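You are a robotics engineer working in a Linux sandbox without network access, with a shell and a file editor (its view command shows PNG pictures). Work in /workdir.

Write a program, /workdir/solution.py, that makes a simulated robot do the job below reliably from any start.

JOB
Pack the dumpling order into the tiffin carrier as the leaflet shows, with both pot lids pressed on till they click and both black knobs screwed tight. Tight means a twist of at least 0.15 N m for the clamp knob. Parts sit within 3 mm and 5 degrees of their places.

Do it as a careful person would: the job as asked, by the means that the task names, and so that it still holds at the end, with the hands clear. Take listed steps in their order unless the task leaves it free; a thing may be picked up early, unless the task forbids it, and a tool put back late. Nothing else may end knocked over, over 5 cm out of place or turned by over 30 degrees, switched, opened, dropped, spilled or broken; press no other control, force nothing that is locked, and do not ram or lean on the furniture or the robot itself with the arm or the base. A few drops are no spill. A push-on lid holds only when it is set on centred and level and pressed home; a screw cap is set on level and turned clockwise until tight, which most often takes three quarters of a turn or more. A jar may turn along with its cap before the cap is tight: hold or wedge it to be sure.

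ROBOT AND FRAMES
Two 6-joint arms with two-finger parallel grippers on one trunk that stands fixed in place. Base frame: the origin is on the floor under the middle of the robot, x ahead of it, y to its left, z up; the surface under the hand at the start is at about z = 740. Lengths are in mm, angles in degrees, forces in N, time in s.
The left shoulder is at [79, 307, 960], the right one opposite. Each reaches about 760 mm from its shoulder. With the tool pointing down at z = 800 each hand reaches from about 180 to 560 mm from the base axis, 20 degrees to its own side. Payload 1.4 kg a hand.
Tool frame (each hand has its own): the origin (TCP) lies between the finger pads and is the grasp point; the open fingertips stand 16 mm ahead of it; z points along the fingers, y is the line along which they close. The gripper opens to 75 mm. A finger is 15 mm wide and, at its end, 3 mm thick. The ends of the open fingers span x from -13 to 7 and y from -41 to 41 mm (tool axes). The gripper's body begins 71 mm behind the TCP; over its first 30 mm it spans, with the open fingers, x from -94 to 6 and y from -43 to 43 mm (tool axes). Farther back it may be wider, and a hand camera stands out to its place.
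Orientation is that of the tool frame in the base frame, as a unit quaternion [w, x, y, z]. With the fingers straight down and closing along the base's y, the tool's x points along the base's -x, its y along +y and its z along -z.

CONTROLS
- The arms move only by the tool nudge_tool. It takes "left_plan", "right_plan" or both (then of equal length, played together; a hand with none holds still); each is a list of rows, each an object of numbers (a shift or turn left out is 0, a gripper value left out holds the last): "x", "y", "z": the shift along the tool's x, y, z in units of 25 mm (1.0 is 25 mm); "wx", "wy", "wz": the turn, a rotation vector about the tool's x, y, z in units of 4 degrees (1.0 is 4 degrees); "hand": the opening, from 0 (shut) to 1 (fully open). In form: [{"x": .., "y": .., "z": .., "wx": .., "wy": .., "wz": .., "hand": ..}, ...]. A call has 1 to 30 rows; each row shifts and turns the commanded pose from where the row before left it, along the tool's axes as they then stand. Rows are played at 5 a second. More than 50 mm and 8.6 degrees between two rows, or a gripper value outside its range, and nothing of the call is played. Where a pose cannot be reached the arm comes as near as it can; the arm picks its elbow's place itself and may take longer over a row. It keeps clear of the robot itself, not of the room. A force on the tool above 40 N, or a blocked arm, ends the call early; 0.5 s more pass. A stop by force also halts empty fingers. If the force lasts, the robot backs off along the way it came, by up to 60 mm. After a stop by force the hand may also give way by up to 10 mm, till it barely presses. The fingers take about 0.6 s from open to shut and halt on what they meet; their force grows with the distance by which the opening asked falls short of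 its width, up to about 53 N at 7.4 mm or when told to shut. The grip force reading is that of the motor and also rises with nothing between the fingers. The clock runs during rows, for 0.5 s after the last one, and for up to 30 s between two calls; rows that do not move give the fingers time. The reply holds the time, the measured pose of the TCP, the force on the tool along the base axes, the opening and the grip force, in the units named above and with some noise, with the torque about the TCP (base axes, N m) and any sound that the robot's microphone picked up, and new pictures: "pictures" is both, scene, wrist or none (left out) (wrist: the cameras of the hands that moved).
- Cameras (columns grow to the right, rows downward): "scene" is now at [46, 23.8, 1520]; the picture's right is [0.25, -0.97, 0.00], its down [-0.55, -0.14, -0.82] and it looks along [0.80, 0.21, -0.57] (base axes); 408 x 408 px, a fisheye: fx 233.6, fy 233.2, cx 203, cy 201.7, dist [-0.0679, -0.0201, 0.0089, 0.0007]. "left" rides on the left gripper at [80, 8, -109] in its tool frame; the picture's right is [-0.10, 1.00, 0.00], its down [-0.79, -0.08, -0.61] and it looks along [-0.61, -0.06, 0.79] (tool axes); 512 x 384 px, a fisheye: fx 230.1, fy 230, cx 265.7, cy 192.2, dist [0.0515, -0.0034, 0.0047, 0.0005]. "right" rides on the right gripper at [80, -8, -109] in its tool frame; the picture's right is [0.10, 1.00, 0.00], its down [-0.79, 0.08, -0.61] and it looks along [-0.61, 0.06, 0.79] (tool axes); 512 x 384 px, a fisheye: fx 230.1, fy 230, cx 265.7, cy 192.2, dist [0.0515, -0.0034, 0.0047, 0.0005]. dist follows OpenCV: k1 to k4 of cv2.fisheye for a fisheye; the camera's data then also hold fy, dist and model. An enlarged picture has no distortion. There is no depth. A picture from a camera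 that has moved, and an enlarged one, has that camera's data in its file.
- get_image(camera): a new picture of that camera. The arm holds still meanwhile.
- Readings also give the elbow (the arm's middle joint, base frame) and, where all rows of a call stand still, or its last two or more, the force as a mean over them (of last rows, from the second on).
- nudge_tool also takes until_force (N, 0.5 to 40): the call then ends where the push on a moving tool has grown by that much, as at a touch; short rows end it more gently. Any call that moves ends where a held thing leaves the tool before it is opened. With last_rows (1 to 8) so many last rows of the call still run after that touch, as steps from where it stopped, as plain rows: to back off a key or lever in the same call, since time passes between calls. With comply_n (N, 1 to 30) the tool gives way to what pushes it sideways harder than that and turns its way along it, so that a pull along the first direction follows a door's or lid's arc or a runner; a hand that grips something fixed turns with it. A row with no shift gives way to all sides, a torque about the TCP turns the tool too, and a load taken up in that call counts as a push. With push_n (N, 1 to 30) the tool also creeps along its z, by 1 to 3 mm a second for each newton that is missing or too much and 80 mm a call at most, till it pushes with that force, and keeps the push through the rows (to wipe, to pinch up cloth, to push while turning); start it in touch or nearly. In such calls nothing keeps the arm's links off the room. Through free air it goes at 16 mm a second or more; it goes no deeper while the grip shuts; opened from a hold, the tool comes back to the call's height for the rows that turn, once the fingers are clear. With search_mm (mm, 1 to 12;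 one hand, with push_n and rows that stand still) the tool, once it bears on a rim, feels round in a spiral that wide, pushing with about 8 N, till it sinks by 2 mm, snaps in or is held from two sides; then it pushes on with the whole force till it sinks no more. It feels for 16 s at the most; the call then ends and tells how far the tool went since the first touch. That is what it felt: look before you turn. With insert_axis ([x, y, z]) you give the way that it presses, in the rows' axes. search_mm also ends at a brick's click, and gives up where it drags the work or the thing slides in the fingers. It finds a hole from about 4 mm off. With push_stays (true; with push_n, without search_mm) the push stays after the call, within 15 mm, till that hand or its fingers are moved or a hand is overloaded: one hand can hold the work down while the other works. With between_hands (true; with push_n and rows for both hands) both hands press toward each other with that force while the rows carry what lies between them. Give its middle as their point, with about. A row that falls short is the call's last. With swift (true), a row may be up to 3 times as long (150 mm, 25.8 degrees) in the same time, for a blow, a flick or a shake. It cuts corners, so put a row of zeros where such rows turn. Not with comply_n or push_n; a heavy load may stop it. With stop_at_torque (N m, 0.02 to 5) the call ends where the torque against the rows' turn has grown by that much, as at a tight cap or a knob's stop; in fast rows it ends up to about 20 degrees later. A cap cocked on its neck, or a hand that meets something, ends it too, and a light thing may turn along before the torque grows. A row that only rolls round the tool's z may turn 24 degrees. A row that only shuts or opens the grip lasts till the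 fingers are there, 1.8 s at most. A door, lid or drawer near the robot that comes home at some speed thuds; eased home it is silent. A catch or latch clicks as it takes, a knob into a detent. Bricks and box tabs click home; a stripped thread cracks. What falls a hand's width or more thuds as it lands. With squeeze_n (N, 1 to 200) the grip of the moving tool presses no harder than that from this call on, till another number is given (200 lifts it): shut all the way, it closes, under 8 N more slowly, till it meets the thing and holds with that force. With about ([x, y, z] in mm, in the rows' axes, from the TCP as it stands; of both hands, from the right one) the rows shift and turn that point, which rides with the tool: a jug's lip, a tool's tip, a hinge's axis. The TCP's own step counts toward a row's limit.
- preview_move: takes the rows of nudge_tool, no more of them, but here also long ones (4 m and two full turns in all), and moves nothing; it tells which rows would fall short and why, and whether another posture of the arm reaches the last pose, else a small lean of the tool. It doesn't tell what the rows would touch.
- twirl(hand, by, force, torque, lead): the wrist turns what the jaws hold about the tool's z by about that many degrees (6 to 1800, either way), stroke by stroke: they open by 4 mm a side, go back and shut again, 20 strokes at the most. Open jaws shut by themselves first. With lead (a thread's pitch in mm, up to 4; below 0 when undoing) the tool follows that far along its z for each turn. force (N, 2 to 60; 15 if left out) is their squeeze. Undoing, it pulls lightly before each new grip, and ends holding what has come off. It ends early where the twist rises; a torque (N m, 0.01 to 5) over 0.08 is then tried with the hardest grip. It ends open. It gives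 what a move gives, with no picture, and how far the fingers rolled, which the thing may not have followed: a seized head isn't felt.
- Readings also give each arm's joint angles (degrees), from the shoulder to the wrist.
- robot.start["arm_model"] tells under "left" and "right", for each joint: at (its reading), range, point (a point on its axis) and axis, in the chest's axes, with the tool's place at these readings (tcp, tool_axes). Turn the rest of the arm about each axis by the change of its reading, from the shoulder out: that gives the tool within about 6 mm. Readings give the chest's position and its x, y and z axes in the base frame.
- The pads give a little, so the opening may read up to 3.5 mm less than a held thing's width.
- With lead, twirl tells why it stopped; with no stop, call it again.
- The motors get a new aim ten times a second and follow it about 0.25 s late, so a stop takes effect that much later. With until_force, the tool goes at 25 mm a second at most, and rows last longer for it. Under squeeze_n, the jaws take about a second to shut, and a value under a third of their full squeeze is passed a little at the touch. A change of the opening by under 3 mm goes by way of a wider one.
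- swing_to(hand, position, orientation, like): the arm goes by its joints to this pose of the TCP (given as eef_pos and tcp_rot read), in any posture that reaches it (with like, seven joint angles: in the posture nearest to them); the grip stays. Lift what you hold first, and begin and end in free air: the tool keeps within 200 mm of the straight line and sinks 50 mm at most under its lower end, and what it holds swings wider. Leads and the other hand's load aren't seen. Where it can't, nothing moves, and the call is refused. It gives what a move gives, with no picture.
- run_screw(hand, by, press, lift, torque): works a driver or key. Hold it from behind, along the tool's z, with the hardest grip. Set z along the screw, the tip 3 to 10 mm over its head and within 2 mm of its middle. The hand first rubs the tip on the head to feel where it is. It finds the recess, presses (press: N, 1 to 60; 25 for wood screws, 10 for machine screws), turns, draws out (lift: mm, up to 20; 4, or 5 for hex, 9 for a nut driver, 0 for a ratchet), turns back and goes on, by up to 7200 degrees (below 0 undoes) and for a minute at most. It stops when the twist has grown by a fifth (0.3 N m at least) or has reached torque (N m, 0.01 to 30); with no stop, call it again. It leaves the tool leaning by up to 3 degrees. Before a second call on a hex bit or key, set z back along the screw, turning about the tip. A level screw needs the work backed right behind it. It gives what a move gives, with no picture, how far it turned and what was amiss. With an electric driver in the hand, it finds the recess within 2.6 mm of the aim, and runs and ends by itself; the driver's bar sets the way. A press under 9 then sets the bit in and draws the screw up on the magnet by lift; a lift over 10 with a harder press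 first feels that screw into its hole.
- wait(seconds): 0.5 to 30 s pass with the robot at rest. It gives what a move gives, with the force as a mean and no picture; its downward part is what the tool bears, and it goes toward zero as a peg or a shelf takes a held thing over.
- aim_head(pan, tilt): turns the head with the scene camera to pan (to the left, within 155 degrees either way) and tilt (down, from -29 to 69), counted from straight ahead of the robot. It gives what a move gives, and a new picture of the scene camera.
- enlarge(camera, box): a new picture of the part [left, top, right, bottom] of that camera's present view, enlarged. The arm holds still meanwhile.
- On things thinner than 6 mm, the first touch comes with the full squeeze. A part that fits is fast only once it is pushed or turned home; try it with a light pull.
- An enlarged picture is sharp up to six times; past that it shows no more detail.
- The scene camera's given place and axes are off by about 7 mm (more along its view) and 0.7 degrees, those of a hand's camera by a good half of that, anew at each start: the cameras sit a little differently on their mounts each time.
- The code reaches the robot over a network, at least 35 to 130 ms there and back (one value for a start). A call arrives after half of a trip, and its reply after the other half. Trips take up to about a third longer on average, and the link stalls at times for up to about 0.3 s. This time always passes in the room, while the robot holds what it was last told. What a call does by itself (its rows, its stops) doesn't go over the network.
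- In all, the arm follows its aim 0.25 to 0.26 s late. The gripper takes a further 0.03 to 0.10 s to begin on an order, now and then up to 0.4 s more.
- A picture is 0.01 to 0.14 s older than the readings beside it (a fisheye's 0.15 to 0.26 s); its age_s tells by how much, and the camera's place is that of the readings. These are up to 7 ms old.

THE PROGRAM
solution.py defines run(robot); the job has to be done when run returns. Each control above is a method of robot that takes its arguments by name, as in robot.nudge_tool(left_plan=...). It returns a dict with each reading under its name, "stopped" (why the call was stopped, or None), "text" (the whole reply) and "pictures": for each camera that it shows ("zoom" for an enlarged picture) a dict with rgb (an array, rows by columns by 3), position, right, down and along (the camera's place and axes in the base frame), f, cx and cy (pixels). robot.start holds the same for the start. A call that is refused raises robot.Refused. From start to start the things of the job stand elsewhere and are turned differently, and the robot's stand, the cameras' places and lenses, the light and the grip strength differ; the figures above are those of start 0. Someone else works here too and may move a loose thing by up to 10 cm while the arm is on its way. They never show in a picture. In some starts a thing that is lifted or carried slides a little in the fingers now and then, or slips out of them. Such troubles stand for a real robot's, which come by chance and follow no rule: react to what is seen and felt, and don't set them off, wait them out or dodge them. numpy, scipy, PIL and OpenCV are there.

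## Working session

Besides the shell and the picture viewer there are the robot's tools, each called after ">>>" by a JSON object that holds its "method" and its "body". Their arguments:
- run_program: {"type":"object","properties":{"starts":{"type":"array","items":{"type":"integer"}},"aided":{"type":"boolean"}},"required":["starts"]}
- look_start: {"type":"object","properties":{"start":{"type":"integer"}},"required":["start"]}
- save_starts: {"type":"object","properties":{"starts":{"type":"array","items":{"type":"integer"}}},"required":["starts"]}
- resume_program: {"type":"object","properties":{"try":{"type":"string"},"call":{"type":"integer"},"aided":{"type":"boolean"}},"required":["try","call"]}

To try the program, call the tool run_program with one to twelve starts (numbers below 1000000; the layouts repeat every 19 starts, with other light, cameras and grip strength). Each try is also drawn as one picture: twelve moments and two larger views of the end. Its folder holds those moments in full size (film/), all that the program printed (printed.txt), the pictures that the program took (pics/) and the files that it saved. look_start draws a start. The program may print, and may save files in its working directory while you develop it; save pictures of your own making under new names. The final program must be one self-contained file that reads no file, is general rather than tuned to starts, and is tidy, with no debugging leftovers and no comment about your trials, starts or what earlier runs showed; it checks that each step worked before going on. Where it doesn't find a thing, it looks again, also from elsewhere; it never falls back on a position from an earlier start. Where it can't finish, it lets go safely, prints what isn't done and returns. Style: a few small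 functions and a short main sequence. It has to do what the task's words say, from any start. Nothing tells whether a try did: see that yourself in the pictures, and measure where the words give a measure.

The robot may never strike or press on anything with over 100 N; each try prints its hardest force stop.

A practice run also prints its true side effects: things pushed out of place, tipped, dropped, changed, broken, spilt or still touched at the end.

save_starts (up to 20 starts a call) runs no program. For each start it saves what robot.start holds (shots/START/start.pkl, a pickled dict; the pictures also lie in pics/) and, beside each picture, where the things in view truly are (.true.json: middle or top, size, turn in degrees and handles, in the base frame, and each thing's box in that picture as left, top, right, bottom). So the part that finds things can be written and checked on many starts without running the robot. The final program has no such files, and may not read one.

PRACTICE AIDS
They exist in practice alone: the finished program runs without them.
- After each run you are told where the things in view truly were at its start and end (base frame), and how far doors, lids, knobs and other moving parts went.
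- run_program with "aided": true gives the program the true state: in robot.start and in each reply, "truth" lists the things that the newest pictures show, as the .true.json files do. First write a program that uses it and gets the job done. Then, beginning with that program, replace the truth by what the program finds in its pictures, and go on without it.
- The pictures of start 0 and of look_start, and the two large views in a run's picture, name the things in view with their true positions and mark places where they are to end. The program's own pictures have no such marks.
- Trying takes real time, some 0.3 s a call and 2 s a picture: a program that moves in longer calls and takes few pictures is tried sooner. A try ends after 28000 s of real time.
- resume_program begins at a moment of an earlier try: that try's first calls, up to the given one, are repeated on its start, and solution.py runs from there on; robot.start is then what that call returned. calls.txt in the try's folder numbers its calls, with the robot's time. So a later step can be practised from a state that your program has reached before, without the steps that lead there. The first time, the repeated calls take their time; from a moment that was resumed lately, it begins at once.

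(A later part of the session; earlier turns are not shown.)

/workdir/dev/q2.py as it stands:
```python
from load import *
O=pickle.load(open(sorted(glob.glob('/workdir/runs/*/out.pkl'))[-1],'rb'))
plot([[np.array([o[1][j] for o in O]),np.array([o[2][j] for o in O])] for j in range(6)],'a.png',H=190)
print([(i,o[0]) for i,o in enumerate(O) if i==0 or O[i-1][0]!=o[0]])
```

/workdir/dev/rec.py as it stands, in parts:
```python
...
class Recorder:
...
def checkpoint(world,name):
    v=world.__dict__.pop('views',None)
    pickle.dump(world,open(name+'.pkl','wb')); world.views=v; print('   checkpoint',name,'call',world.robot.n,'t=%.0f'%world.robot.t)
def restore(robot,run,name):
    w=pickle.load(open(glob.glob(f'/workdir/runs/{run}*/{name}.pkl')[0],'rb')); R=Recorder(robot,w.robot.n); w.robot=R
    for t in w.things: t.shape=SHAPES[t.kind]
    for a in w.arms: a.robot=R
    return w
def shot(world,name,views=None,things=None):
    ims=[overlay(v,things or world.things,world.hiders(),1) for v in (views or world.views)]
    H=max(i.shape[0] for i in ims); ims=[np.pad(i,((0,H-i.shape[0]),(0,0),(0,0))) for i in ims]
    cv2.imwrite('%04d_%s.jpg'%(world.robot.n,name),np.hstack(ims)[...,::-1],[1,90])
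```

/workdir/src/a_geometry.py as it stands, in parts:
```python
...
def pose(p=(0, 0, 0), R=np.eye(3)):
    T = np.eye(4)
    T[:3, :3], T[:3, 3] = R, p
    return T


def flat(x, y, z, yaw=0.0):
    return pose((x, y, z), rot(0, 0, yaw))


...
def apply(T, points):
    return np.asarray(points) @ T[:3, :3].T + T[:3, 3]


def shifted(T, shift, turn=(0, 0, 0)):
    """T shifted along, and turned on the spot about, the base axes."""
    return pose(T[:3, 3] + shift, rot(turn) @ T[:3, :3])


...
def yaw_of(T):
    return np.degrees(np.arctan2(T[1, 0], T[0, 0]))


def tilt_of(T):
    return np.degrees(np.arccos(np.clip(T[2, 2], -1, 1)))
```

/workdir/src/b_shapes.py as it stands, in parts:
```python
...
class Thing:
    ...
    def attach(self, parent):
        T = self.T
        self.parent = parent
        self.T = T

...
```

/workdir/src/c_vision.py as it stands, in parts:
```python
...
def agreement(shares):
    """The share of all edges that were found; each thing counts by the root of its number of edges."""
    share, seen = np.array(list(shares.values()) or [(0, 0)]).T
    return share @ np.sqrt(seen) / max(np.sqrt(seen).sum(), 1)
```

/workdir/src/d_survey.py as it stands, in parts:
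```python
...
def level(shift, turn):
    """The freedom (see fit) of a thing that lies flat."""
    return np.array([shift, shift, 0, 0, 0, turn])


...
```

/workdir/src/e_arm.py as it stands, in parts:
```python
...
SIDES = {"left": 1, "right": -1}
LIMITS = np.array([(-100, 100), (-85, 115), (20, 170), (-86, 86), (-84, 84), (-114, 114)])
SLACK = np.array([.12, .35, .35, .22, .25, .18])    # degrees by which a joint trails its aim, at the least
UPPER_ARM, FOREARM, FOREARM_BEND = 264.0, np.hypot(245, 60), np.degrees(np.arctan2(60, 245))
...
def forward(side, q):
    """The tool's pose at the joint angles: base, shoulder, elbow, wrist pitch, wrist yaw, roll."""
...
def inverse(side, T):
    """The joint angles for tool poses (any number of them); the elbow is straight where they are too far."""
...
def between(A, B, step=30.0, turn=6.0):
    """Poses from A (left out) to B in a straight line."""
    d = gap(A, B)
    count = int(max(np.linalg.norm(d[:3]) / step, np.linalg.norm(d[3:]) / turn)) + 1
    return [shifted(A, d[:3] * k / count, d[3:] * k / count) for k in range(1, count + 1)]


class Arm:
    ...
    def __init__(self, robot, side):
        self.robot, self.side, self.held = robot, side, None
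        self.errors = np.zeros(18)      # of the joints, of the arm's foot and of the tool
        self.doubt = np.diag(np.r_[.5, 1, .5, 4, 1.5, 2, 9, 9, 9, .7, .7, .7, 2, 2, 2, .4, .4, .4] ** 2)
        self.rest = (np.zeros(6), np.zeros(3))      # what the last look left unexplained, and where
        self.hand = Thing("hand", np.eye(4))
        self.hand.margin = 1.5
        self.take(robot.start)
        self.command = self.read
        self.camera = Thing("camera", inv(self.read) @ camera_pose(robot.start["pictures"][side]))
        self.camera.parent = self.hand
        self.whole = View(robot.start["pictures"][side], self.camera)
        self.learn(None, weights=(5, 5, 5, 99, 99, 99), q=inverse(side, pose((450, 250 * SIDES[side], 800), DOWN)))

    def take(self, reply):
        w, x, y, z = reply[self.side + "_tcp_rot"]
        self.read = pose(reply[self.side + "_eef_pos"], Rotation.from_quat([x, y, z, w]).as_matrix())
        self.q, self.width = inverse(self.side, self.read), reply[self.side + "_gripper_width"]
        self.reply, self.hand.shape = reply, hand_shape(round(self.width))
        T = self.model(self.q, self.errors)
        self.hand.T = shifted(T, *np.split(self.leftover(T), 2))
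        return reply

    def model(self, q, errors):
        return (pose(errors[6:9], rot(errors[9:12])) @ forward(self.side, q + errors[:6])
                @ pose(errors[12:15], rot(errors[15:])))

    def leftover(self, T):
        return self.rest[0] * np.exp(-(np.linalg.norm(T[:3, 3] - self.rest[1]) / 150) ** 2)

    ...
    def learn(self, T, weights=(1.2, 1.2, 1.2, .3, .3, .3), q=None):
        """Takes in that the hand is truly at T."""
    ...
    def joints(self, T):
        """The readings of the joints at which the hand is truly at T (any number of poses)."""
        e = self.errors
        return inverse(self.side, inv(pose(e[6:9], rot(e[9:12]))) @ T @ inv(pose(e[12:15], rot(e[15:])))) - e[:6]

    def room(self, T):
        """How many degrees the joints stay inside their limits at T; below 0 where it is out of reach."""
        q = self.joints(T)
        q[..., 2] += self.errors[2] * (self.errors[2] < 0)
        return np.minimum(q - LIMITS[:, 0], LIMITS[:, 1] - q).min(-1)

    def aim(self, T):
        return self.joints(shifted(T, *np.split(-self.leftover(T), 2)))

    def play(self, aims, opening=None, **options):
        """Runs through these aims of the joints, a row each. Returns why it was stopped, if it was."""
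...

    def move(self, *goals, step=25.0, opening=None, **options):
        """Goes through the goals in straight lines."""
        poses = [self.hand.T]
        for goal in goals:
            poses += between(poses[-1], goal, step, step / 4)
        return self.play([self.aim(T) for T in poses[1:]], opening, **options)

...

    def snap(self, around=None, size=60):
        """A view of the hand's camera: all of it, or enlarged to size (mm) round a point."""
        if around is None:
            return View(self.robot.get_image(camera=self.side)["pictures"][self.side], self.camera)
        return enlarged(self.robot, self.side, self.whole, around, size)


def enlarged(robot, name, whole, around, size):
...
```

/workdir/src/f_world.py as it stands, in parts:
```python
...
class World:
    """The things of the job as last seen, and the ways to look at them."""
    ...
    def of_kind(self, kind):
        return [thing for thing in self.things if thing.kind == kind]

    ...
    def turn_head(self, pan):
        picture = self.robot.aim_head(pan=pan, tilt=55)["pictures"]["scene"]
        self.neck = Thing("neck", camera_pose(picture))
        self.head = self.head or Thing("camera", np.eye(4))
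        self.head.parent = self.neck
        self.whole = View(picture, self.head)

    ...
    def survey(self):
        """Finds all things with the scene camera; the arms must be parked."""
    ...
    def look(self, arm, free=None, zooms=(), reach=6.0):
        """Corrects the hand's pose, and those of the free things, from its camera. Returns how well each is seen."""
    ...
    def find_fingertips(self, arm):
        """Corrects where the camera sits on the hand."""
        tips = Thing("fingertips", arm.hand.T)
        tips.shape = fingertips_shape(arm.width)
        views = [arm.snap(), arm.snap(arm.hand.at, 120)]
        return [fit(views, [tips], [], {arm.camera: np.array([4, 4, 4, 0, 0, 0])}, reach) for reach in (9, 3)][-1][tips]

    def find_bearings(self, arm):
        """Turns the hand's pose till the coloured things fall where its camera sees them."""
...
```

>>> {"method": "run_program", "body": {"starts": [7]}}

```text
start 7: the program ran to its end; ended at 96 s after 69 calls; force stops 0; side effects: none; picture: runs/013_start7/film.png
truly, at the start (base frame, mm): carrier frame middle [574.0, 64.0, 815.0], turned -92.0 degrees; parcel tin middle [636.0, 317.0, 758.0], turned -91.0 degrees; steamed leaf parcel middle [439.0, 509.0, 748.0], turned 24.0 degrees; steamed leaf parcel middle [369.0, 487.0, 748.0], turned 84.0 degrees; steamed leaf parcel middle [405.0, 384.0, 748.0], turned 10.0 degrees; parcel tin middle [526.0, -165.0, 758.0], turned -89.0 degrees; steamed leaf parcel middle [411.0, 302.0, 748.0], turned 5.0 degrees; steamed leaf parcel middle [369.0, 50.0, 748.0], turned 98.0 degrees; steamed leaf parcel middle [455.0, 125.0, 748.0], turned 151.0 degrees; sauce tin middle [515.0, 325.0, 758.0], turned -90.0 degrees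; sauce pot middle [379.0, -176.0, 751.0], turned -47.0 degrees; sauce pot middle [399.0, -32.0, 751.0], turned 27.0 degrees; chilli dish middle [485.0, -15.0, 750.0], turned -149.0 degrees; tin cover middle [638.0, -170.0, 747.0], turned -88.0 degrees; carrying handle middle [667.0, 79.0, 762.0], turned -90.0 degrees; sauce pot lid middle [387.0, -106.0, 745.0], turned 91.0 degrees
truly, at the end (base frame, mm): carrier frame middle [574.0, 64.0, 815.0], turned -92.0 degrees; parcel tin middle [636.0, 317.0, 758.0], turned -91.0 degrees; steamed leaf parcel middle [439.0, 509.0, 748.0], turned 24.0 degrees; steamed leaf parcel middle [369.0, 487.0, 748.0], turned 84.0 degrees; steamed leaf parcel middle [405.0, 384.0, 748.0], turned 10.0 degrees; parcel tin middle [526.0, -165.0, 758.0], turned -89.0 degrees; steamed leaf parcel middle [411.0, 302.0, 748.0], turned 5.0 degrees; steamed leaf parcel middle [369.0, 50.0, 748.0], turned 98.0 degrees; steamed leaf parcel middle [455.0, 125.0, 748.0], turned 151.0 degrees; sauce tin middle [515.0, 325.0, 758.0], turned -90.0 degrees; sauce pot middle [379.0, -176.0, 751.0], turned -47.0 degrees; sauce pot middle [399.0, -32.0, 751.0], turned 27.0 degrees; chilli dish middle [485.0, -15.0, 750.0], turned -149.0 degrees; tin cover middle [638.0, -170.0, 747.0], turned -88.0 degrees; carrying handle middle [667.0, 79.0, 762.0], turned -90.0 degrees; sauce pot lid middle [387.0, -106.0, 745.0], turned 91.0 degrees
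```

```bash
cd /workdir/dev; OMP_NUM_THREADS=1 python3 q2.py
```

```text
[(0, 'zero'), (8, 'wait'), (11, 'zero5'), (15, 'up'), (29, 'down'), (43, 'ramp'), (49, 'step'), (55, 'dither'), (61, 'hold')]
```

View /workdir/pics/a.png

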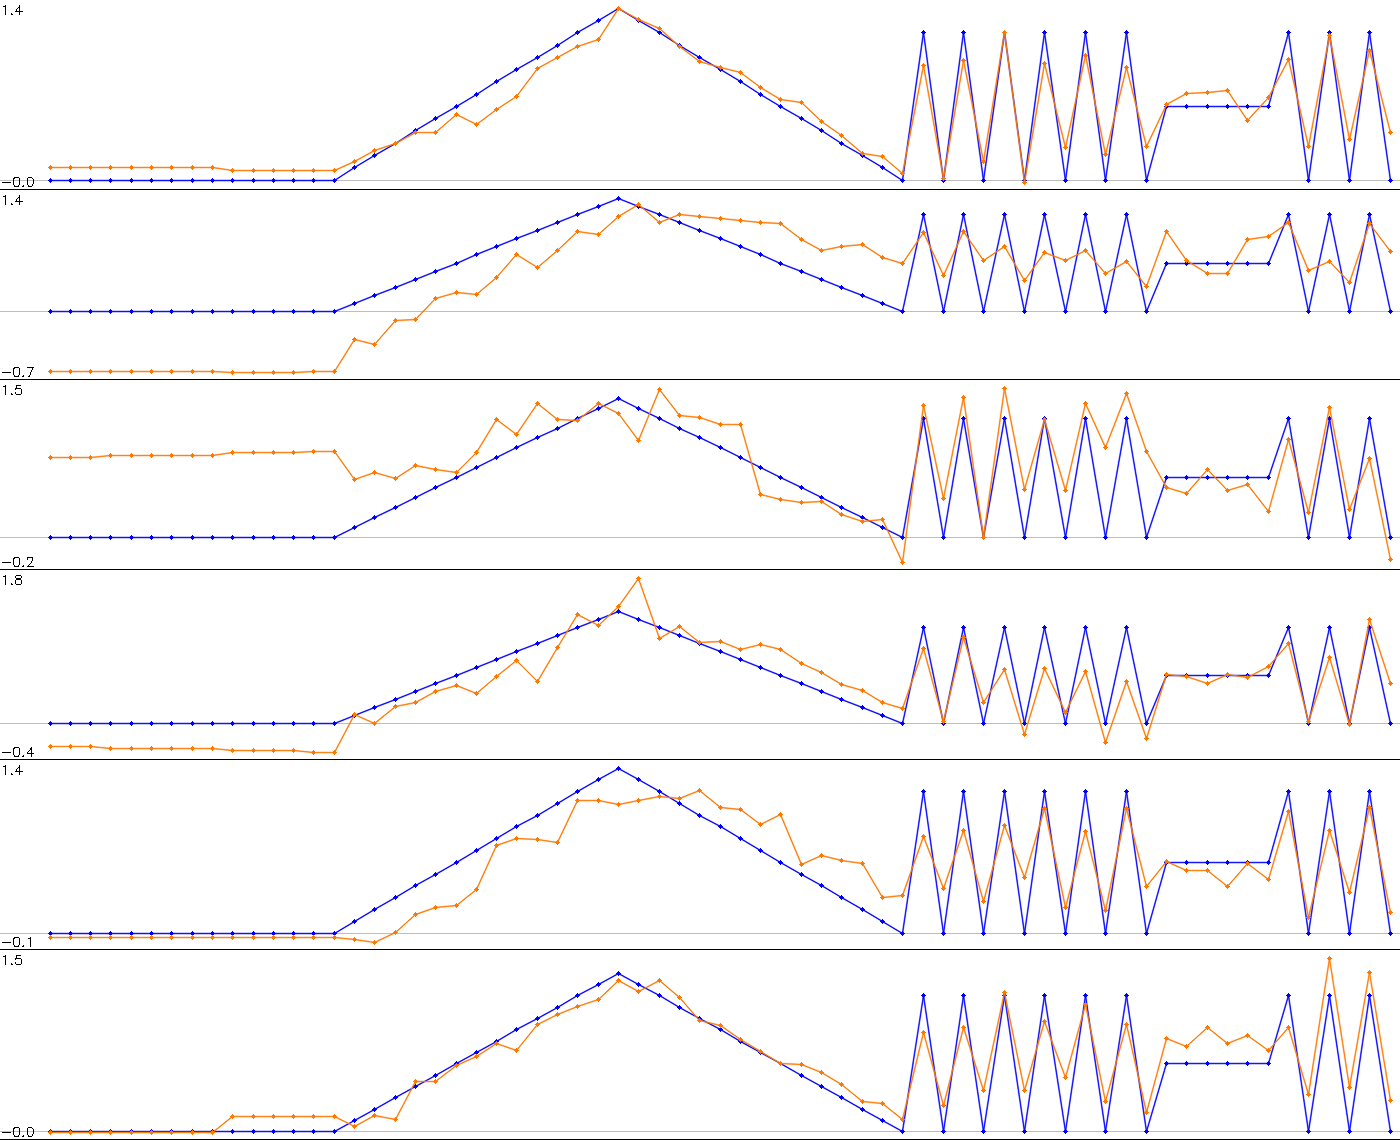

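```bash
cd /workdir/dev; cat > q2.py <<'E'
from load import *
O=pickle.load(open(sorted(glob.glob('/workdir/runs/*/out.pkl'))[-1],'rb'))
q0=inverse('left',pose((400,120,900),rot(0,0,-25)@rot(0,0,-60)@DOWN))
E=np.array([gap(forward('left',q0+o[1]),forward('left',q0+o[2])) for o in O])
print(gap(forward('left',q0),forward('left',q0+.1)))
for i in (0,14,*range(15,67)): print(i,O[i][0],E[i],O[i][2]-O[i][1])
E
OMP_NUM_THREADS=1 python3 q2.py
```

```text
[-0.31  1.4  -0.91  0.25  0.2  -0.  ]
0 zero [-1.4   1.6   1.4  -0.15 -0.17  0.11] [ 0.1  -0.74  0.8  -0.29 -0.04 -0.  ]
14 zero5 [-1.4   1.5   1.1  -0.15 -0.17 -0.06] [ 0.08 -0.74  0.87 -0.36 -0.04  0.14]
15 up [-1.79  1.    0.81 -0.1   0.13  0.11] [ 0.05 -0.44  0.49  0.01 -0.16 -0.05]
16 up [-0.98  0.    1.81 -0.42 -0.15  0.11] [ 0.04 -0.61  0.46 -0.2  -0.27 -0.06]
17 up [-1.16 -0.39  1.21 -0.36 -0.01  0.19] [-0.   -0.41  0.3  -0.09 -0.3  -0.19]
18 up [-0.84 -0.39  1.6  -0.37 -0.12 -0.05] [-0.01 -0.49  0.33 -0.14 -0.24  0.04]
19 up [-0.91 -1.28  1.18 -0.38 -0.07 -0.05] [-0.11 -0.34  0.18 -0.1  -0.28 -0.06]
20 up [-0.18 -1.68  1.76 -0.54 -0.18 -0.04] [-0.07 -0.36  0.05 -0.13 -0.36 -0.02]
21 up [-0.34 -2.87  2.03 -0.63 -0.38 -0.2 ] [-0.25 -0.48  0.16 -0.32 -0.33 -0.04]
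22 up [-1.29 -1.16  0.69 -0.16 -0.14 -0.2 ] [-0.23 -0.37  0.39 -0.22 -0.06 -0.02]
23 up [-0.94 -1.55  0.55 -0.17 -0.1  -0.03] [-0.22 -0.19  0.14 -0.11 -0.1  -0.18]
24 up [ 0.02 -1.44  1.1  -0.48 -0.38 -0.03] [-0.09 -0.46  0.35 -0.47 -0.21 -0.05]
25 up [-0.32 -1.73  1.45 -0.5  -0.18 -0.02] [-0.1  -0.34  0.09 -0.16 -0.33 -0.06]
26 up [-0.76 -0.72  1.49 -0.11 -0.03 -0.02] [-0.11 -0.22 -0.03  0.16 -0.08 -0.09]
27 up [-0.39 -1.61  1.82 -0.34 -0.24 -0.01] [-0.15 -0.35  0.05 -0.08 -0.18 -0.13]
28 up [ 0.19 -1.19  1.74 -0.43 -0.12  0.09] [ 0.   -0.22 -0.16  0.05 -0.31 -0.06]
29 down [-0.69 -0.11  1.32 -0.04  0.26  0.08] [ 0.01  0.02 -0.33  0.51 -0.17 -0.06]
30 down [-0.46  0.48 -0.51 -0.03  0.06 -0.09] [ 0.04 -0.1   0.28 -0.15 -0.05  0.13]
31 down [-0.92  0.67 -0.95  0.21  0.26 -0.1 ] [-0.01  0.1   0.12  0.11  0.05  0.08]
32 down [-0.88  0.96 -1.7   0.38  0.22 -0.03] [-0.04  0.18  0.21  0.01  0.21 -0.02]
33 down [-1.34  1.55 -2.15  0.46  0.42 -0.03] [0.01 0.24 0.23 0.12 0.17 0.04]
34 down [-1.59  2.44 -3.01  0.63  0.54  0.05] [0.08 0.33 0.34 0.12 0.24 0.02]
35 down [ 0.26  1.03 -1.17  0.4   0.23  0.04] [ 0.06  0.4  -0.27  0.28  0.22  0.01]
36 down [ 0.12  1.72 -1.74  0.65  0.28  0.03] [ 0.05  0.48 -0.22  0.32  0.41  0.  ]
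37 down [-0.01  1.42 -1.72  0.33  0.37  0.04] [ 0.14  0.39 -0.14  0.24  0.09  0.1 ]
38 down [-0.24  1.71 -1.8   0.51  0.33 -0.05] [ 0.08  0.36 -0.04  0.23  0.25  0.12]
39 down [-0.06  1.71 -2.59  0.6   0.36 -0.05] [ 0.07  0.5  -0.07  0.19  0.31  0.11]
40 down [-0.48  1.8  -3.49  0.77  0.47 -0.06] [ 0.01  0.63 -0.04  0.21  0.39  0.06]
41 down [-0.69  2.   -3.69  0.61  0.57 -0.06] [0.1  0.57 0.08 0.16 0.21 0.15]
42 down [ 0.6   1.2  -2.5   0.56  0.27 -0.06] [ 0.05  0.59 -0.25  0.18  0.32  0.11]
43 ramp [-0.96 -2.92  0.49 -0.5  -0.13  0.07] [-0.27 -0.22  0.13 -0.27 -0.38 -0.32]
44 ramp [-1.3   2.4  -4.1   0.79  0.52 -0.22] [0.01 0.45 0.39 0.02 0.38 0.23]
45 ramp [-1.56 -2.02  0.29 -0.35  0.04  0.07] [-0.22 -0.22  0.2  -0.13 -0.33 -0.28]
46 ramp [-0.3   2.5  -3.7   0.7   0.6  -0.22] [0.15 0.63 0.   0.25 0.27 0.36]
47 ramp [ 0.54 -1.32  0.79 -0.58 -0.38 -0.02] [-0.   -0.4   0.3  -0.53 -0.29  0.03]
48 ramp [-0.9   2.3  -4.1   0.8   0.36 -0.38] [-0.02  0.39  0.49 -0.14  0.47  0.36]
49 step [ 1.24 -3.32  2.49 -0.64 -0.78 -0.02] [-0.25 -0.47 -0.01 -0.52 -0.14 -0.22]
50 step [-1.5   4.1  -5.6   0.85  0.93 -0.22] [0.27 0.63 0.47 0.14 0.21 0.48]
51 step [ 0.64 -3.02  1.59 -0.73 -0.54 -0.09] [-0.19 -0.44  0.15 -0.55 -0.34 -0.07]
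52 step [-2.2   3.9  -6.4   0.77  0.84 -0.06] [ 0.21  0.47  0.9  -0.24  0.19  0.26]
53 step [ 0.64 -3.22  2.09 -0.64 -0.78 -0.02] [-0.29 -0.58  0.25 -0.67 -0.14 -0.25]
54 step [-1.6   4.7  -5.1   0.87  0.61  0.11] [ 0.28  0.31  0.87 -0.2   0.4   0.17]
55 dither [ 0.22  0.12 -2.04  0.17  0.26 -0.21] [ 0.01  0.39 -0.1   0.01  0.01  0.22]
56 dither [ 1.02  0.02  0.36 -0.14 -0.08 -0.05] [ 0.11  0.03 -0.15 -0.02 -0.07  0.15]
57 dither [ 0.62  0.42  0.36 -0.14 -0.08 -0.21] [ 0.11 -0.12  0.08 -0.11 -0.07  0.32]
58 dither [ 0.82 -0.08  1.16 -0.3  -0.09 -0.04] [ 0.13 -0.13 -0.12  0.01 -0.2   0.18]
59 dither [-0.08 -0.78 -1.54  0.09  0.17 -0.37] [-0.12  0.28 -0.07 -0.02 -0.01  0.25]
60 dither [ 0.82 -0.38 -0.84 -0.07  0.16 -0.04] [ 0.07  0.33 -0.34  0.1  -0.14  0.12]
61 hold [ 0.64 -2.82  1.19 -0.41 -0.37  0.07] [-0.22 -0.11 -0.22 -0.2  -0.17 -0.28]
62 hold [-0.3   3.   -4.1   0.54  0.59 -0.06] [0.27 0.51 0.25 0.03 0.14 0.33]
63 hold [ 1.14 -1.82  2.69 -0.74 -0.54 -0.34] [-0.02 -0.58  0.11 -0.38 -0.33  0.34]
64 hold [ 0.4   3.8  -3.2   0.63  0.35 -0.06] [ 0.33  0.36  0.29 -0.01  0.34  0.39]
65 hold [ 1.04 -2.12  2.09 -0.34 -0.28 -0.34] [-0.15 -0.11 -0.4   0.09 -0.13  0.2 ]
66 hold [ 0.2   3.7  -3.5   0.7   0.76  0.11] [ 0.39  0.74 -0.22  0.49  0.17  0.28]
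```

```bash
cd /workdir; python3 - <<'E'
s=open('src/e_arm.py').read()
a=s.index('    def move(self'); b=s.index('    def snap(self')
s=s[:a]+'''    def follow(self, path, opening=None, **options):
        """Runs through these joint angles, each joint led by as much as its friction holds it back."""
        aims, far = [], self.target
        for q in path:
            self.sense = np.where((q - far) * self.sense < -.1, -self.sense, self.sense)
            far = np.where((q - far) * self.sense > 0, q, far)
            aims.append(q + self.sense * SLACK + self.bias)
        stopped = self.play(aims, opening, **options)
        self.target = self.q if stopped else path[-1]
        return stopped

    def move(self, *goals, step=25.0, opening=None, **options):
        """Goes through the goals in straight lines."""
        poses = [self.true(self.target)]
        for goal in goals:
            poses += between(poses[-1], goal, step, step / 4)
        return self.follow([self.aim(T) for T in poses[1:]], opening, **options)

    def swing(self, q):
        """Goes to the joint angles, all joints at once."""
        return self.follow(np.linspace(self.q, q, int(abs(q - self.q).max() / 5) + 2)[1:])

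    def miss(self, goal, spots):
        """How far the spots (tool frame) are from where the goal has them; height counts less."""
        return np.linalg.norm((apply(goal, spots) - apply(self.hand.T, spots)) * (1, 1, .5), axis=1).max()

    def arrive(self, goal, tolerance=1.0, spots=((0, 0, 0),), tries=8):
        """Comes down to the goal again and again, always the same way, till it is met."""
        wanted = self.aim(goal)
        back = self.aim(shifted(goal, 5 * UP)) - wanted
        back += np.where(abs(back) > .15, np.sign(back), -self.sense) * .25
        for k in range(tries):
            self.follow([wanted + back * share for share in (1, 1, .5, 0)])
            if self.miss(goal, spots) < tolerance:
                return True
            self.bias = np.clip(self.bias + (wanted - self.q) * (.5 if k else .85), -2, 2)
        return False

    def grip(self, opening, force=200):
        self.take(self.robot.nudge_tool(**{self.side + "_plan": [{"hand": float(opening / 75)}]}, squeeze_n=force))
        return self.width

'''+s[b:]
s=s.replace('''        self.command = self.read
''','''        self.command, self.target = self.read, self.q
        self.sense, self.bias = np.ones(6), np.zeros(6)     # each joint's last direction, and how it sags
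''')
s=s.replace('''        T = self.model(self.q, self.errors)
        self.hand.T = shifted(T, *np.split(self.leftover(T), 2))
        return reply
''','''        self.hand.T = self.true(self.q)
        return reply

    def true(self, q):
        T = self.model(q, self.errors)
        return shifted(T, *np.split(self.leftover(T), 2))
''')
s=s.replace('SLACK = np.array([.12, .35, .35, .22, .25, .18])    # degrees by which a joint trails its aim, at the least','SLACK = np.array([.15, .45, .35, .25, .28, .18])    # degrees by which a joint trails its aim')
open('src/e_arm.py','w').write(s)
E
cat > dev/xp.py <<'E'
def tool(x,y,z,heading=0,tilt=0,roll=0):
    return pose((x,y,z),rot(0,0,heading)@rot(0,-tilt,0)@rot(0,0,roll)@DOWN)
def begin(robot):
    R=Recorder(robot); w=World(R)
    for a in w.arms:
        a.swing(PARKED); f=w.find_fingertips(a); print(a.side,'tips',f)
    w.survey(); print(len(w.things),w.front,w.wall)
    for a in w.arms:
        s=SIDES[a.side]
        a.swing(a.aim(tool(430,220*s,940,-15*s))); h=a.hand.T; b=w.find_bearings(a); print('bearings %.2f'%b,gap(h,a.hand.T)); a.learn(a.hand.T)
        for T in (tool(560,250*s,920,-5*s,30),tool(480,260*s,900,-5*s,0,-75*s)):
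            a.move(T); lk(w,a,'cal',reach=10)
        a.move(shifted(a.hand.T,40*UP)); a.swing(PARKED)
    checkpoint(w,'cal'); return w
def lk(w,a,name,free=None,zooms=(),reach=6.):
    h=a.hand.T; old={t:t.T for t in (free or {})}; sh=w.look(a,free,zooms,reach)
    print('[%d] %s %.2f hand'%(w.robot.n,name,agreement(sh)),gap(h,a.hand.T).round(1),*[f'| {t.kind} {sh.get(t,(0,0))[0]:.2f}/{sh.get(t,(0,0))[1]} {gap(T,t.T).round(1)}' for t,T in old.items()]); shot(w,name); return sh
def arr(w,a,G,tol=1.,spots=((0,0,0),)):
    n=w.robot.n; ok=a.arrive(G,tol,spots); print('  arrive',ok,w.robot.n-n,gap(G,a.hand.T).round(1),'F',a.reply[a.side+'_wrist_force']); return ok
ALL=np.array([5,5,5,5,5,5.])
E
echo "exec(compile(open('/workdir/dev/xp.py').read(),'xp.py','exec'))" >> dev/load.py
cat > dev/exp.py <<'E'
def experiment(robot):
    w=begin(robot); a=w.arms[0]; fr=w.of_kind('frame')[0]
    if np.sin(np.radians(yaw_of(fr.T)))<0: fr.T=fr.T@flat(0,0,0,180)
    def G(): 
        p=apply(fr.T,(ROD,0,115)); return tool(*p,yaw_of(fr.T)-90,TILT)
    for TILT in range(20,60,5):
        if a.room(shifted(G(),50*UP))>3: break
    print('tilt',TILT,a.room(G()))
    a.swing(a.aim(G()@pose((0,0,-70)))); lk(w,a,'pre',{fr:level(5,2)})
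    a.move(G()@pose((0,0,-30)),opening=30); lk(w,a,'near',{fr:level(2,1)})
    a.move(G()); arr(w,a,G()); lk(w,a,'at',{fr:level(1,1)})
    print('width',a.grip(0),a.reply['left_gripper_force']); lk(w,a,'shut',{fr:level(2,2)}); fr.attach(a.hand); h=a.hand.T
    a.take(w.robot.wait(seconds=1)); print(a.reply['text'][:200])
    a.move(shifted(h,35*UP),step=8); a.take(w.robot.wait(seconds=1)); print(a.reply['text'][:200],gap(h,a.hand.T)); lk(w,a,'lifted',{fr:ALL},reach=10); print('frame tilt',tilt_of(fr.T),fr.at)
    T=shifted(h,(-60,0,35)); a.move(T,step=10); lk(w,a,'carried',{fr:ALL},reach=10); print('frame tilt',tilt_of(fr.T),fr.at)
    a.move(shifted(T,-37*UP),step=5); lk(w,a,'down',{fr:ALL}); print('frame tilt',tilt_of(fr.T),fr.at)
    a.grip(30); fr.attach(None); fr.T=flat(*fr.at[:2],TABLE,yaw_of(fr.T)); a.move(a.hand.T@pose((0,0,-70))); lk(w,a,'after',{fr:level(5,2)})
    a.swing(PARKED); checkpoint(w,'frame')
E
```

```text
(no output)
```

>>> {"method": "run_program", "body": {"starts": [13]}}

```text
start 13: the program ran to its end; ended at 74 s after 57 calls; force stops 0; side effects: none; picture: runs/014_start13/film.png
truly, at the start (base frame, mm): carrier frame middle [652.0, 37.0, 815.0], turned -102.0 degrees; parcel tin middle [733.0, 283.0, 758.0], turned -78.0 degrees; steamed leaf parcel middle [503.0, 373.0, 748.0], turned 10.0 degrees; steamed leaf parcel middle [510.0, 315.0, 748.0], turned 4.0 degrees; steamed leaf parcel middle [511.0, 265.0, 748.0], turned 2.0 degrees; parcel tin middle [629.0, -242.0, 758.0], turned -88.0 degrees; steamed leaf parcel middle [544.0, 473.0, 748.0], turned -142.0 degrees; steamed leaf parcel middle [508.0, 191.0, 748.0], turned 19.0 degrees; steamed leaf parcel middle [513.0, 86.0, 748.0], turned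 10.0 degrees; sauce tin middle [609.0, 298.0, 758.0], turned 89.0 degrees; sauce pot middle [516.0, 4.0, 751.0], turned 76.0 degrees; sauce pot middle [480.0, -232.0, 751.0], turned 57.0 degrees; chilli dish middle [580.0, -397.0, 750.0], turned -74.0 degrees; tin cover middle [746.0, -252.0, 747.0], turned -90.0 degrees; carrying handle middle [739.0, 51.0, 762.0], turned -90.0 degrees; sauce pot lid middle [511.0, -127.0, 745.0], turned 102.0 degrees
truly, at the end (base frame, mm): carrier frame middle [620.0, 51.0, 815.0], turned -86.0 degrees; parcel tin middle [733.0, 283.0, 758.0], turned -78.0 degrees; steamed leaf parcel middle [503.0, 373.0, 748.0], turned 10.0 degrees; steamed leaf parcel middle [510.0, 315.0, 748.0], turned 4.0 degrees; steamed leaf parcel middle [511.0, 265.0, 748.0], turned 2.0 degrees; parcel tin middle [629.0, -242.0, 758.0], turned -88.0 degrees; steamed leaf parcel middle [544.0, 473.0, 748.0], turned -142.0 degrees; steamed leaf parcel middle [508.0, 191.0, 748.0], turned 19.0 degrees; steamed leaf parcel middle [513.0, 86.0, 748.0], turned 10.0 degrees; sauce tin middle [609.0, 298.0, 758.0], turned 89.0 degrees; sauce pot middle [516.0, 4.0, 751.0], turned 76.0 degrees; sauce pot middle [480.0, -232.0, 751.0], turned 57.0 degrees; chilli dish middle [580.0, -397.0, 750.0], turned -74.0 degrees; tin cover middle [746.0, -252.0, 747.0], turned -90.0 degrees; carrying handle middle [739.0, 51.0, 762.0], turned -90.0 degrees; sauce pot lid middle [511.0, -127.0, 745.0], turned 102.0 degrees
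left tips (np.float64(1.0), 92)
right tips (np.float64(0.9891304347826086), 92)
19 418.0 544.8199999999999
bearings 0.75 [-2.42  4.07  1.31  0.74  0.93 -1.6 ]
[21] cal 0.70 hand [-2.6 -0.9  0.6  0.1  0.6 -0.6]
[23] cal 0.72 hand [ 0.9  1.  -1.3 -0.2  0.1  0.6]
bearings 0.77 [-3.6   0.25  4.66 -0.52 -2.37  0.17]
[29] cal 0.73 hand [-5.7  3.5 -6.4 -0.1  1.2  0.5]
[31] cal 0.85 hand [-2.  -0.2 -3.5  0.1 -0.4 -1.4]
   checkpoint cal call 33 t=46
tilt 40 22.747277818092606
[35] pre 0.70 hand [-0.9 -0.1  1.2  0.5  0.4  0.1] | frame 0.83/502 [ 0.  -2.2  0.  -0.  -0.  -0.1]
[37] near 0.71 hand [-1.3 -2.  -2.1  0.2  0.2  0.1] | frame 0.70/503 [ 0.3 -0.3  0.  -0.  -0.   0. ]
  arrive True 4 [-0.1  0.  -1.5 -0.   0.2  0.1] F [-0.6, -0.1, 0.1]
[43] at 0.70 hand [-0.1 -1.  -0.9 -0.   0.1 -0.1] | frame 0.74/500 [-0.1 -0.3  0.  -0.  -0.  -0. ]
width 5.4 56.1
[45] shut 0.72 hand [ 0.5  0.2 -0.5 -0.  -0.1  0.1] | frame 0.77/440 [ 0.1 -0.3  0.  -0.  -0.   0. ]
time: 60.5
left_eef_pos: [672.6, 129.1, 857.7]
left_tcp_rot: [0.355, 0.082, 0.93, -0.048]
left_wrist_force: [-1.2, 0.6, -0.1]
left_mean force: [-0.98, 0.17, 0.56]
left_torque: [0.03, -0.05, 0.02]
left
time: 63.6
left_eef_pos: [660.4, 132.9, 865.3]
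left_tcp_rot: [0.319, 0.087, 0.943, -0.04]
left_wrist_force: [-2.0, 0.1, -3.4]
left_mean force: [-2.47, 0.15, -4.37]
left_torque: [0.22, -0.11, -0.03]
le [-12.18   3.92   8.17   1.48   4.26  -0.27]
[49] lifted 0.71 hand [-0.5  0.1 -1.3 -0.   0.2 -0.3] | frame 0.67/439 [ 6.7  0.7  3.3  0.9 -1.1  4.2]
frame tilt 3.9094980370941914 [633.22  42.51 750.84]
[51] carried 0.59 hand [ 0.9  4.  -0.5  0.1 -0.1  0.2] | frame 0.31/441 [22.  -0.3 -9.9 -1.8 -8.9 -0.1]
frame tilt 5.733228476367447 [596.1   50.68 741.88]
[53] down 0.60 hand [-0.4  1.4  2.7  0.1 -0.2  0.3] | frame 0.38/454 [-8.1  0.6  7.6 -1.6  2.7  3.7]
frame tilt 7.057451221236988 [612.6   50.28 743.23]
[56] after 0.60 hand [ 0.6 -1.2  0.6 -0.3 -0.2 -0.5] | frame 0.43/502 [ 6.8  0.7 -0.   0.  -0.   7.5]
   checkpoint frame call 57 t=74
```

```bash
cd /workdir/dev; cat > js.py <<'E'
import sys,glob,cv2,numpy as np
run=glob.glob(f'/workdir/runs/{sys.argv[1]}*')[0]; cols=int(sys.argv[2]); fs=[f for p in sys.argv[3:] for f in sorted(glob.glob(f'{run}/*{p}*.jpg'))]
ims=[]
for f in fs:
    im=cv2.imread(f)
    for k in range(0,im.shape[1],512):
        t=im[:,k:k+512].copy(); cv2.putText(t,f.split('/')[-1][:-4],(4,16),0,.5,(0,0,255),1); ims.append(t)
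H=max(i.shape[0] for i in ims); out=np.zeros((H*((len(ims)+cols-1)//cols),512*cols,3),np.uint8)
for j,im in enumerate(ims): out[j//cols*H:j//cols*H+im.shape[0],j%cols*512:j%cols*512+im.shape[1]]=im
cv2.imwrite('/workdir/pics/a.png',out); print(len(ims))
E
python3 js.py 014 3 near shut lifted carried down after
```

```text
6
```

View /workdir/pics/a.png

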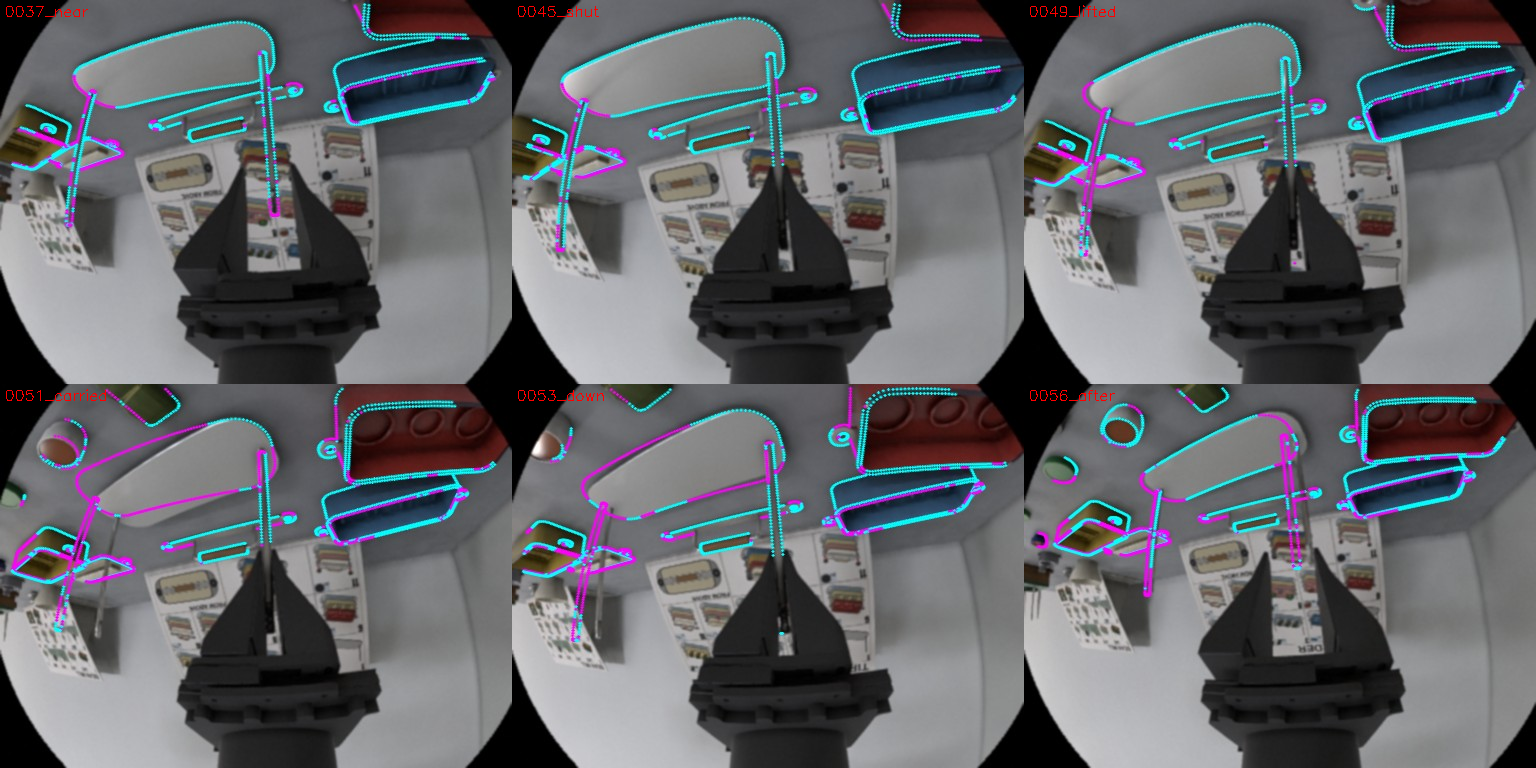

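```bash
cd /workdir; sed -i 's/(.5 if k else .85), -2, 2)/(.5 if k else .85), -6, 6)/' src/e_arm.py; cat > dev/exp.py <<'E'
def experiment(robot):
    w=restore(robot,'014','cal'); a=w.arms[0]
    def force(): a.take(w.robot.wait(seconds=1)); print('   F',a.reply['left_mean force'],a.reply['left_torque'],'bias',a.bias)
    for kind,lean,depth in (('red tin',0,20),('blue tin',38,16)):
        t=w.of_kind(kind)[0]
        if np.sin(np.radians(yaw_of(t.T)))>0: t.T=t.T@flat(0,0,0,180)   # x toward -y, y away from the robot
        G=lambda: t.T@pose((0,-41,35.3),rot(lean,0,0)@DOWN)@pose((0,-depth*np.tan(np.radians(lean))/2,depth-16))
        print(kind,a.room(G()),a.joints(G()),G()[:3,3])
        a.swing(a.aim(shifted(G(),70*UP))); lk(w,a,'pre',{t:level(5,2)})
        a.move(G()@pose((0,0,-25)),opening=26); lk(w,a,'near',{t:level(2,1)})
        arr(w,a,G()@pose((0,0,-20))); a.move(G(),step=7); print(gap(G(),a.hand.T)); lk(w,a,'at',{t:level(1,1)}); force()
        print('width',a.grip(0),a.reply['left_gripper_force']); h=a.hand.T
        t.T=h@pose((0,0,16-depth))@inv(pose((0,-41,35.3),DOWN)); t.attach(a.hand); lk(w,a,'shut',{t:ALL},reach=8)
        a.move(shifted(h,45*UP),step=10); force(); print(gap(shifted(h,45*UP),a.hand.T)); lk(w,a,'lifted',{t:ALL}); print('tin tilt',tilt_of(t.T),t.at,'in hand',gap(inv(pose((0,-41,35.3),DOWN)),t.local))
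        if lean:
            H=flat(480,200,850,-90)@inv(t.local); a.move(shifted(h,90*UP),H); lk(w,a,'level',{t:ALL}); print('in hand',gap(inv(pose((0,-41,35.3),DOWN)),t.local))
            H=flat(450,20,895,-90)@inv(t.local); print(a.room(H)); a.move(H); spots=apply(t.local,[(96,0,27),(-96,0,27)])
            for k in range(3): arr(w,a,H,.7,spots); lk(w,a,'hover',{t:ALL*.2})
            force(); w.turn_head(0); shot(w,'scene',[enlarged(w.robot,'scene',w.whole,t.at,300)])
            a.move(flat(480,200,850,-90)@inv(t.local),shifted(h,90*UP))
        a.move(shifted(h,-1*UP),step=10); a.grip(26); t.attach(None); t.T=flat(*t.at[:2],TABLE,yaw_of(t.T)); a.bias*=0
        a.move(a.hand.T@pose((0,0,-25)),shifted(a.hand.T,70*UP)); lk(w,a,'after',{t:level(10,5)},reach=12)
E
```

```text
(no output)
```

>>> {"method": "resume_program", "body": {"try": "014_start13", "call": 33}}

```text
start 13: the program ran to its end; ended at 122 s after 74 calls; force stops 0; side effects: none; picture: runs/015_start13/film.png
truly, at the start (base frame, mm): carrier frame middle [652.0, 37.0, 815.0], turned -102.0 degrees; parcel tin middle [733.0, 283.0, 758.0], turned -78.0 degrees; steamed leaf parcel middle [503.0, 373.0, 748.0], turned 10.0 degrees; steamed leaf parcel middle [510.0, 315.0, 748.0], turned 4.0 degrees; steamed leaf parcel middle [511.0, 265.0, 748.0], turned 2.0 degrees; parcel tin middle [629.0, -242.0, 758.0], turned -88.0 degrees; steamed leaf parcel middle [544.0, 473.0, 748.0], turned -142.0 degrees; steamed leaf parcel middle [508.0, 191.0, 748.0], turned 19.0 degrees; steamed leaf parcel middle [513.0, 86.0, 748.0], turned 10.0 degrees; sauce tin middle [609.0, 298.0, 758.0], turned 89.0 degrees; sauce pot middle [516.0, 4.0, 751.0], turned 76.0 degrees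; sauce pot middle [480.0, -232.0, 751.0], turned 57.0 degrees; chilli dish middle [580.0, -397.0, 750.0], turned -74.0 degrees; tin cover middle [746.0, -252.0, 747.0], turned -90.0 degrees; carrying handle middle [739.0, 51.0, 762.0], turned -90.0 degrees; sauce pot lid middle [511.0, -127.0, 745.0], turned 102.0 degrees
truly, at the end (base frame, mm): carrier frame middle [652.0, 37.0, 815.0], turned -102.0 degrees; parcel tin middle [431.0, 286.0, 758.0], turned -89.0 degrees; steamed leaf parcel middle [503.0, 373.0, 748.0], turned 10.0 degrees; steamed leaf parcel middle [510.0, 315.0, 748.0], turned 4.0 degrees; steamed leaf parcel middle [513.0, 265.0, 748.0], turned 2.0 degrees; parcel tin middle [629.0, -242.0, 758.0], turned -88.0 degrees; steamed leaf parcel middle [544.0, 473.0, 748.0], turned -142.0 degrees; steamed leaf parcel middle [508.0, 191.0, 748.0], turned 19.0 degrees; steamed leaf parcel middle [513.0, 86.0, 748.0], turned 10.0 degrees; sauce tin middle [606.0, 297.0, 758.0], turned 89.0 degrees; sauce pot middle [516.0, 4.0, 751.0], turned 76.0 degrees; sauce pot middle [480.0, -232.0, 751.0], turned 57.0 degrees; chilli dish middle [580.0, -397.0, 750.0], turned -74.0 degrees; tin cover middle [746.0, -252.0, 747.0], turned -90.0 degrees; carrying handle middle [739.0, 51.0, 762.0], turned -90.0 degrees; sauce pot lid middle [511.0, -127.0, 745.0], turned 102.0 degrees
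.16  0.01]
width 2.6 55.9
[47] shut 0.62 hand [ 0.2  0.1 -0.1  0.   0.1 -0.1] | red tin 0.62/287 [-1.2 -0.1  4.4 -0.8  0.1 -0.4]
   F [0.49, -0.2, -1.64] [0.0, 0.05, 0.0] bias [ 0.09  0.24 -0.97  0.62  0.16  0.01]
[-3.31 -1.36 -3.7  -0.54  1.15  0.11]
[50] lifted 0.66 hand [-0.2  0.4 -0.9 -0.1  0.1 -0.2] | red tin 0.62/286 [-0.4  0.1 -1.1 -0.2  0.3 -0.4]
tin tilt 2.4277360966992236 [597.64 297.24 781.72] in hand [-0.37 -1.54 -8.47  0.28 -0.82  0.45]
[54] after 0.71 hand [ 1.7 -0.2 -0.8  0.2 -0.3  0.3] | red tin 0.74/416 [ 1.8 -0.1 -0.  -0.   0.   0.7]
blue tin 38.96931623652844 [-9.58 67.66 58.97 15.98 12.9  70.96] [683.74 274.72 771.45]
[56] pre 0.70 hand [-1.7  0.6 -1.  -0.   0.3  0. ] | blue tin 0.66/484 [-0.9 -0.6 -0.   0.  -0.   0.4]
[58] near 0.72 hand [ 0.6  0.9  1.  -0.1 -0.4  0.1] | blue tin 0.76/459 [-0.2  0.3 -0.   0.   0.   0.1]
  arrive True 2 [-0.3 -0.7  0.2 -0.   0.1  0.1] F [-3.1, 0.6, 0.5]
[ 0.85 -0.11  1.3  -0.08  0.33 -0.15]
[62] at 0.65 hand [-1.2 -5.6 -1.3  0.  -0.3  0.1] | blue tin 0.74/423 [-0.5 -0.7 -0.   0.   0.   0.3]
   F [-1.08, 0.03, 0.42] [-0.01, 0.01, -0.01] bias [ 0.12  0.13 -0.49  0.49 -0.22  0.15]
width 2.4 55.9
[65] shut 0.65 hand [ 0.5  1.  -0.3  0.1  0.3 -0.4] | blue tin 0.70/283 [ 2.1  4.4 -4.1 -0.6 -2.5 -1.8]
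   F [-0.15, -0.08, -1.76] [0.0, 0.03, 0.0] bias [ 0.12  0.13 -0.49  0.49 -0.22  0.15]
[ -7.23  -1.28 -13.37  -0.37   2.44  -0.39]
[68] lifted 0.67 hand [-0.5  3.1 -1.9 -0.2  0.3  0.3] | blue tin 0.76/284 [ 0.7  3.6 -2.2  0.2 -2.1  0.3]
tin tilt 39.88216091877712 [728.78 284.84 791.48] in hand [ 3.43  0.86  4.97 -5.08 -1.9   0.31]
[70] level 0.73 hand [ 0.6 -1.5 -2.   0.4 -0.7 -0. ] | blue tin 0.84/281 [ 4.2 -0.5 -3.   1.6 -8.2 -0.5]
in hand [  4.1    4.04   6.18 -12.64  -0.64   0.63]
-22.466221235818495
  arrive False 8 [-45.1  83.4 -30.9   4.1   1.5   0.3] F [1.7, -2.8, -1.8]
[80] hover 0.73 hand [ 0.6 -1.1  0.2  0.1  0.1 -0.4] | blue tin 0.84/282 [ 0.8 -1.3  0.1  0.1  0.5 -0.1]
  arrive False 8 [-53.3 117.2   2.2   5.1  -1.   -0.1] F [1.6, -0.9, -0.8]
[89] hover 0.75 hand [ 0.3 -2.1 -0.3 -0.   0.1 -0. ] | blue tin 0.75/282 [-0.1 -2.2 -0.2 -0.   0.  -0.2]
  arrive False 8 [-64.4 150.5  32.1   6.9  -4.5  -0.9] F [1.0, -0.9, -1.8]
[98] hover 0.68 hand [-0.4 -0.8  0.8  0.  -0.1  0.1] | blue tin 0.75/282 [-0.3 -0.8  0.9  0.  -0.   0.2]
   F [0.79, -0.56, -1.27] [0.01, 0.05, 0.02] bias [-6.  6. -6.  6. -6. -6.]
[107] after 0.59 hand [-2.  -2.5 -3.  -0.  -0.4 -0.1] | blue tin 0.08/519 [-1.6  0.7  0.  -0.  -0.  -5.9]
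```

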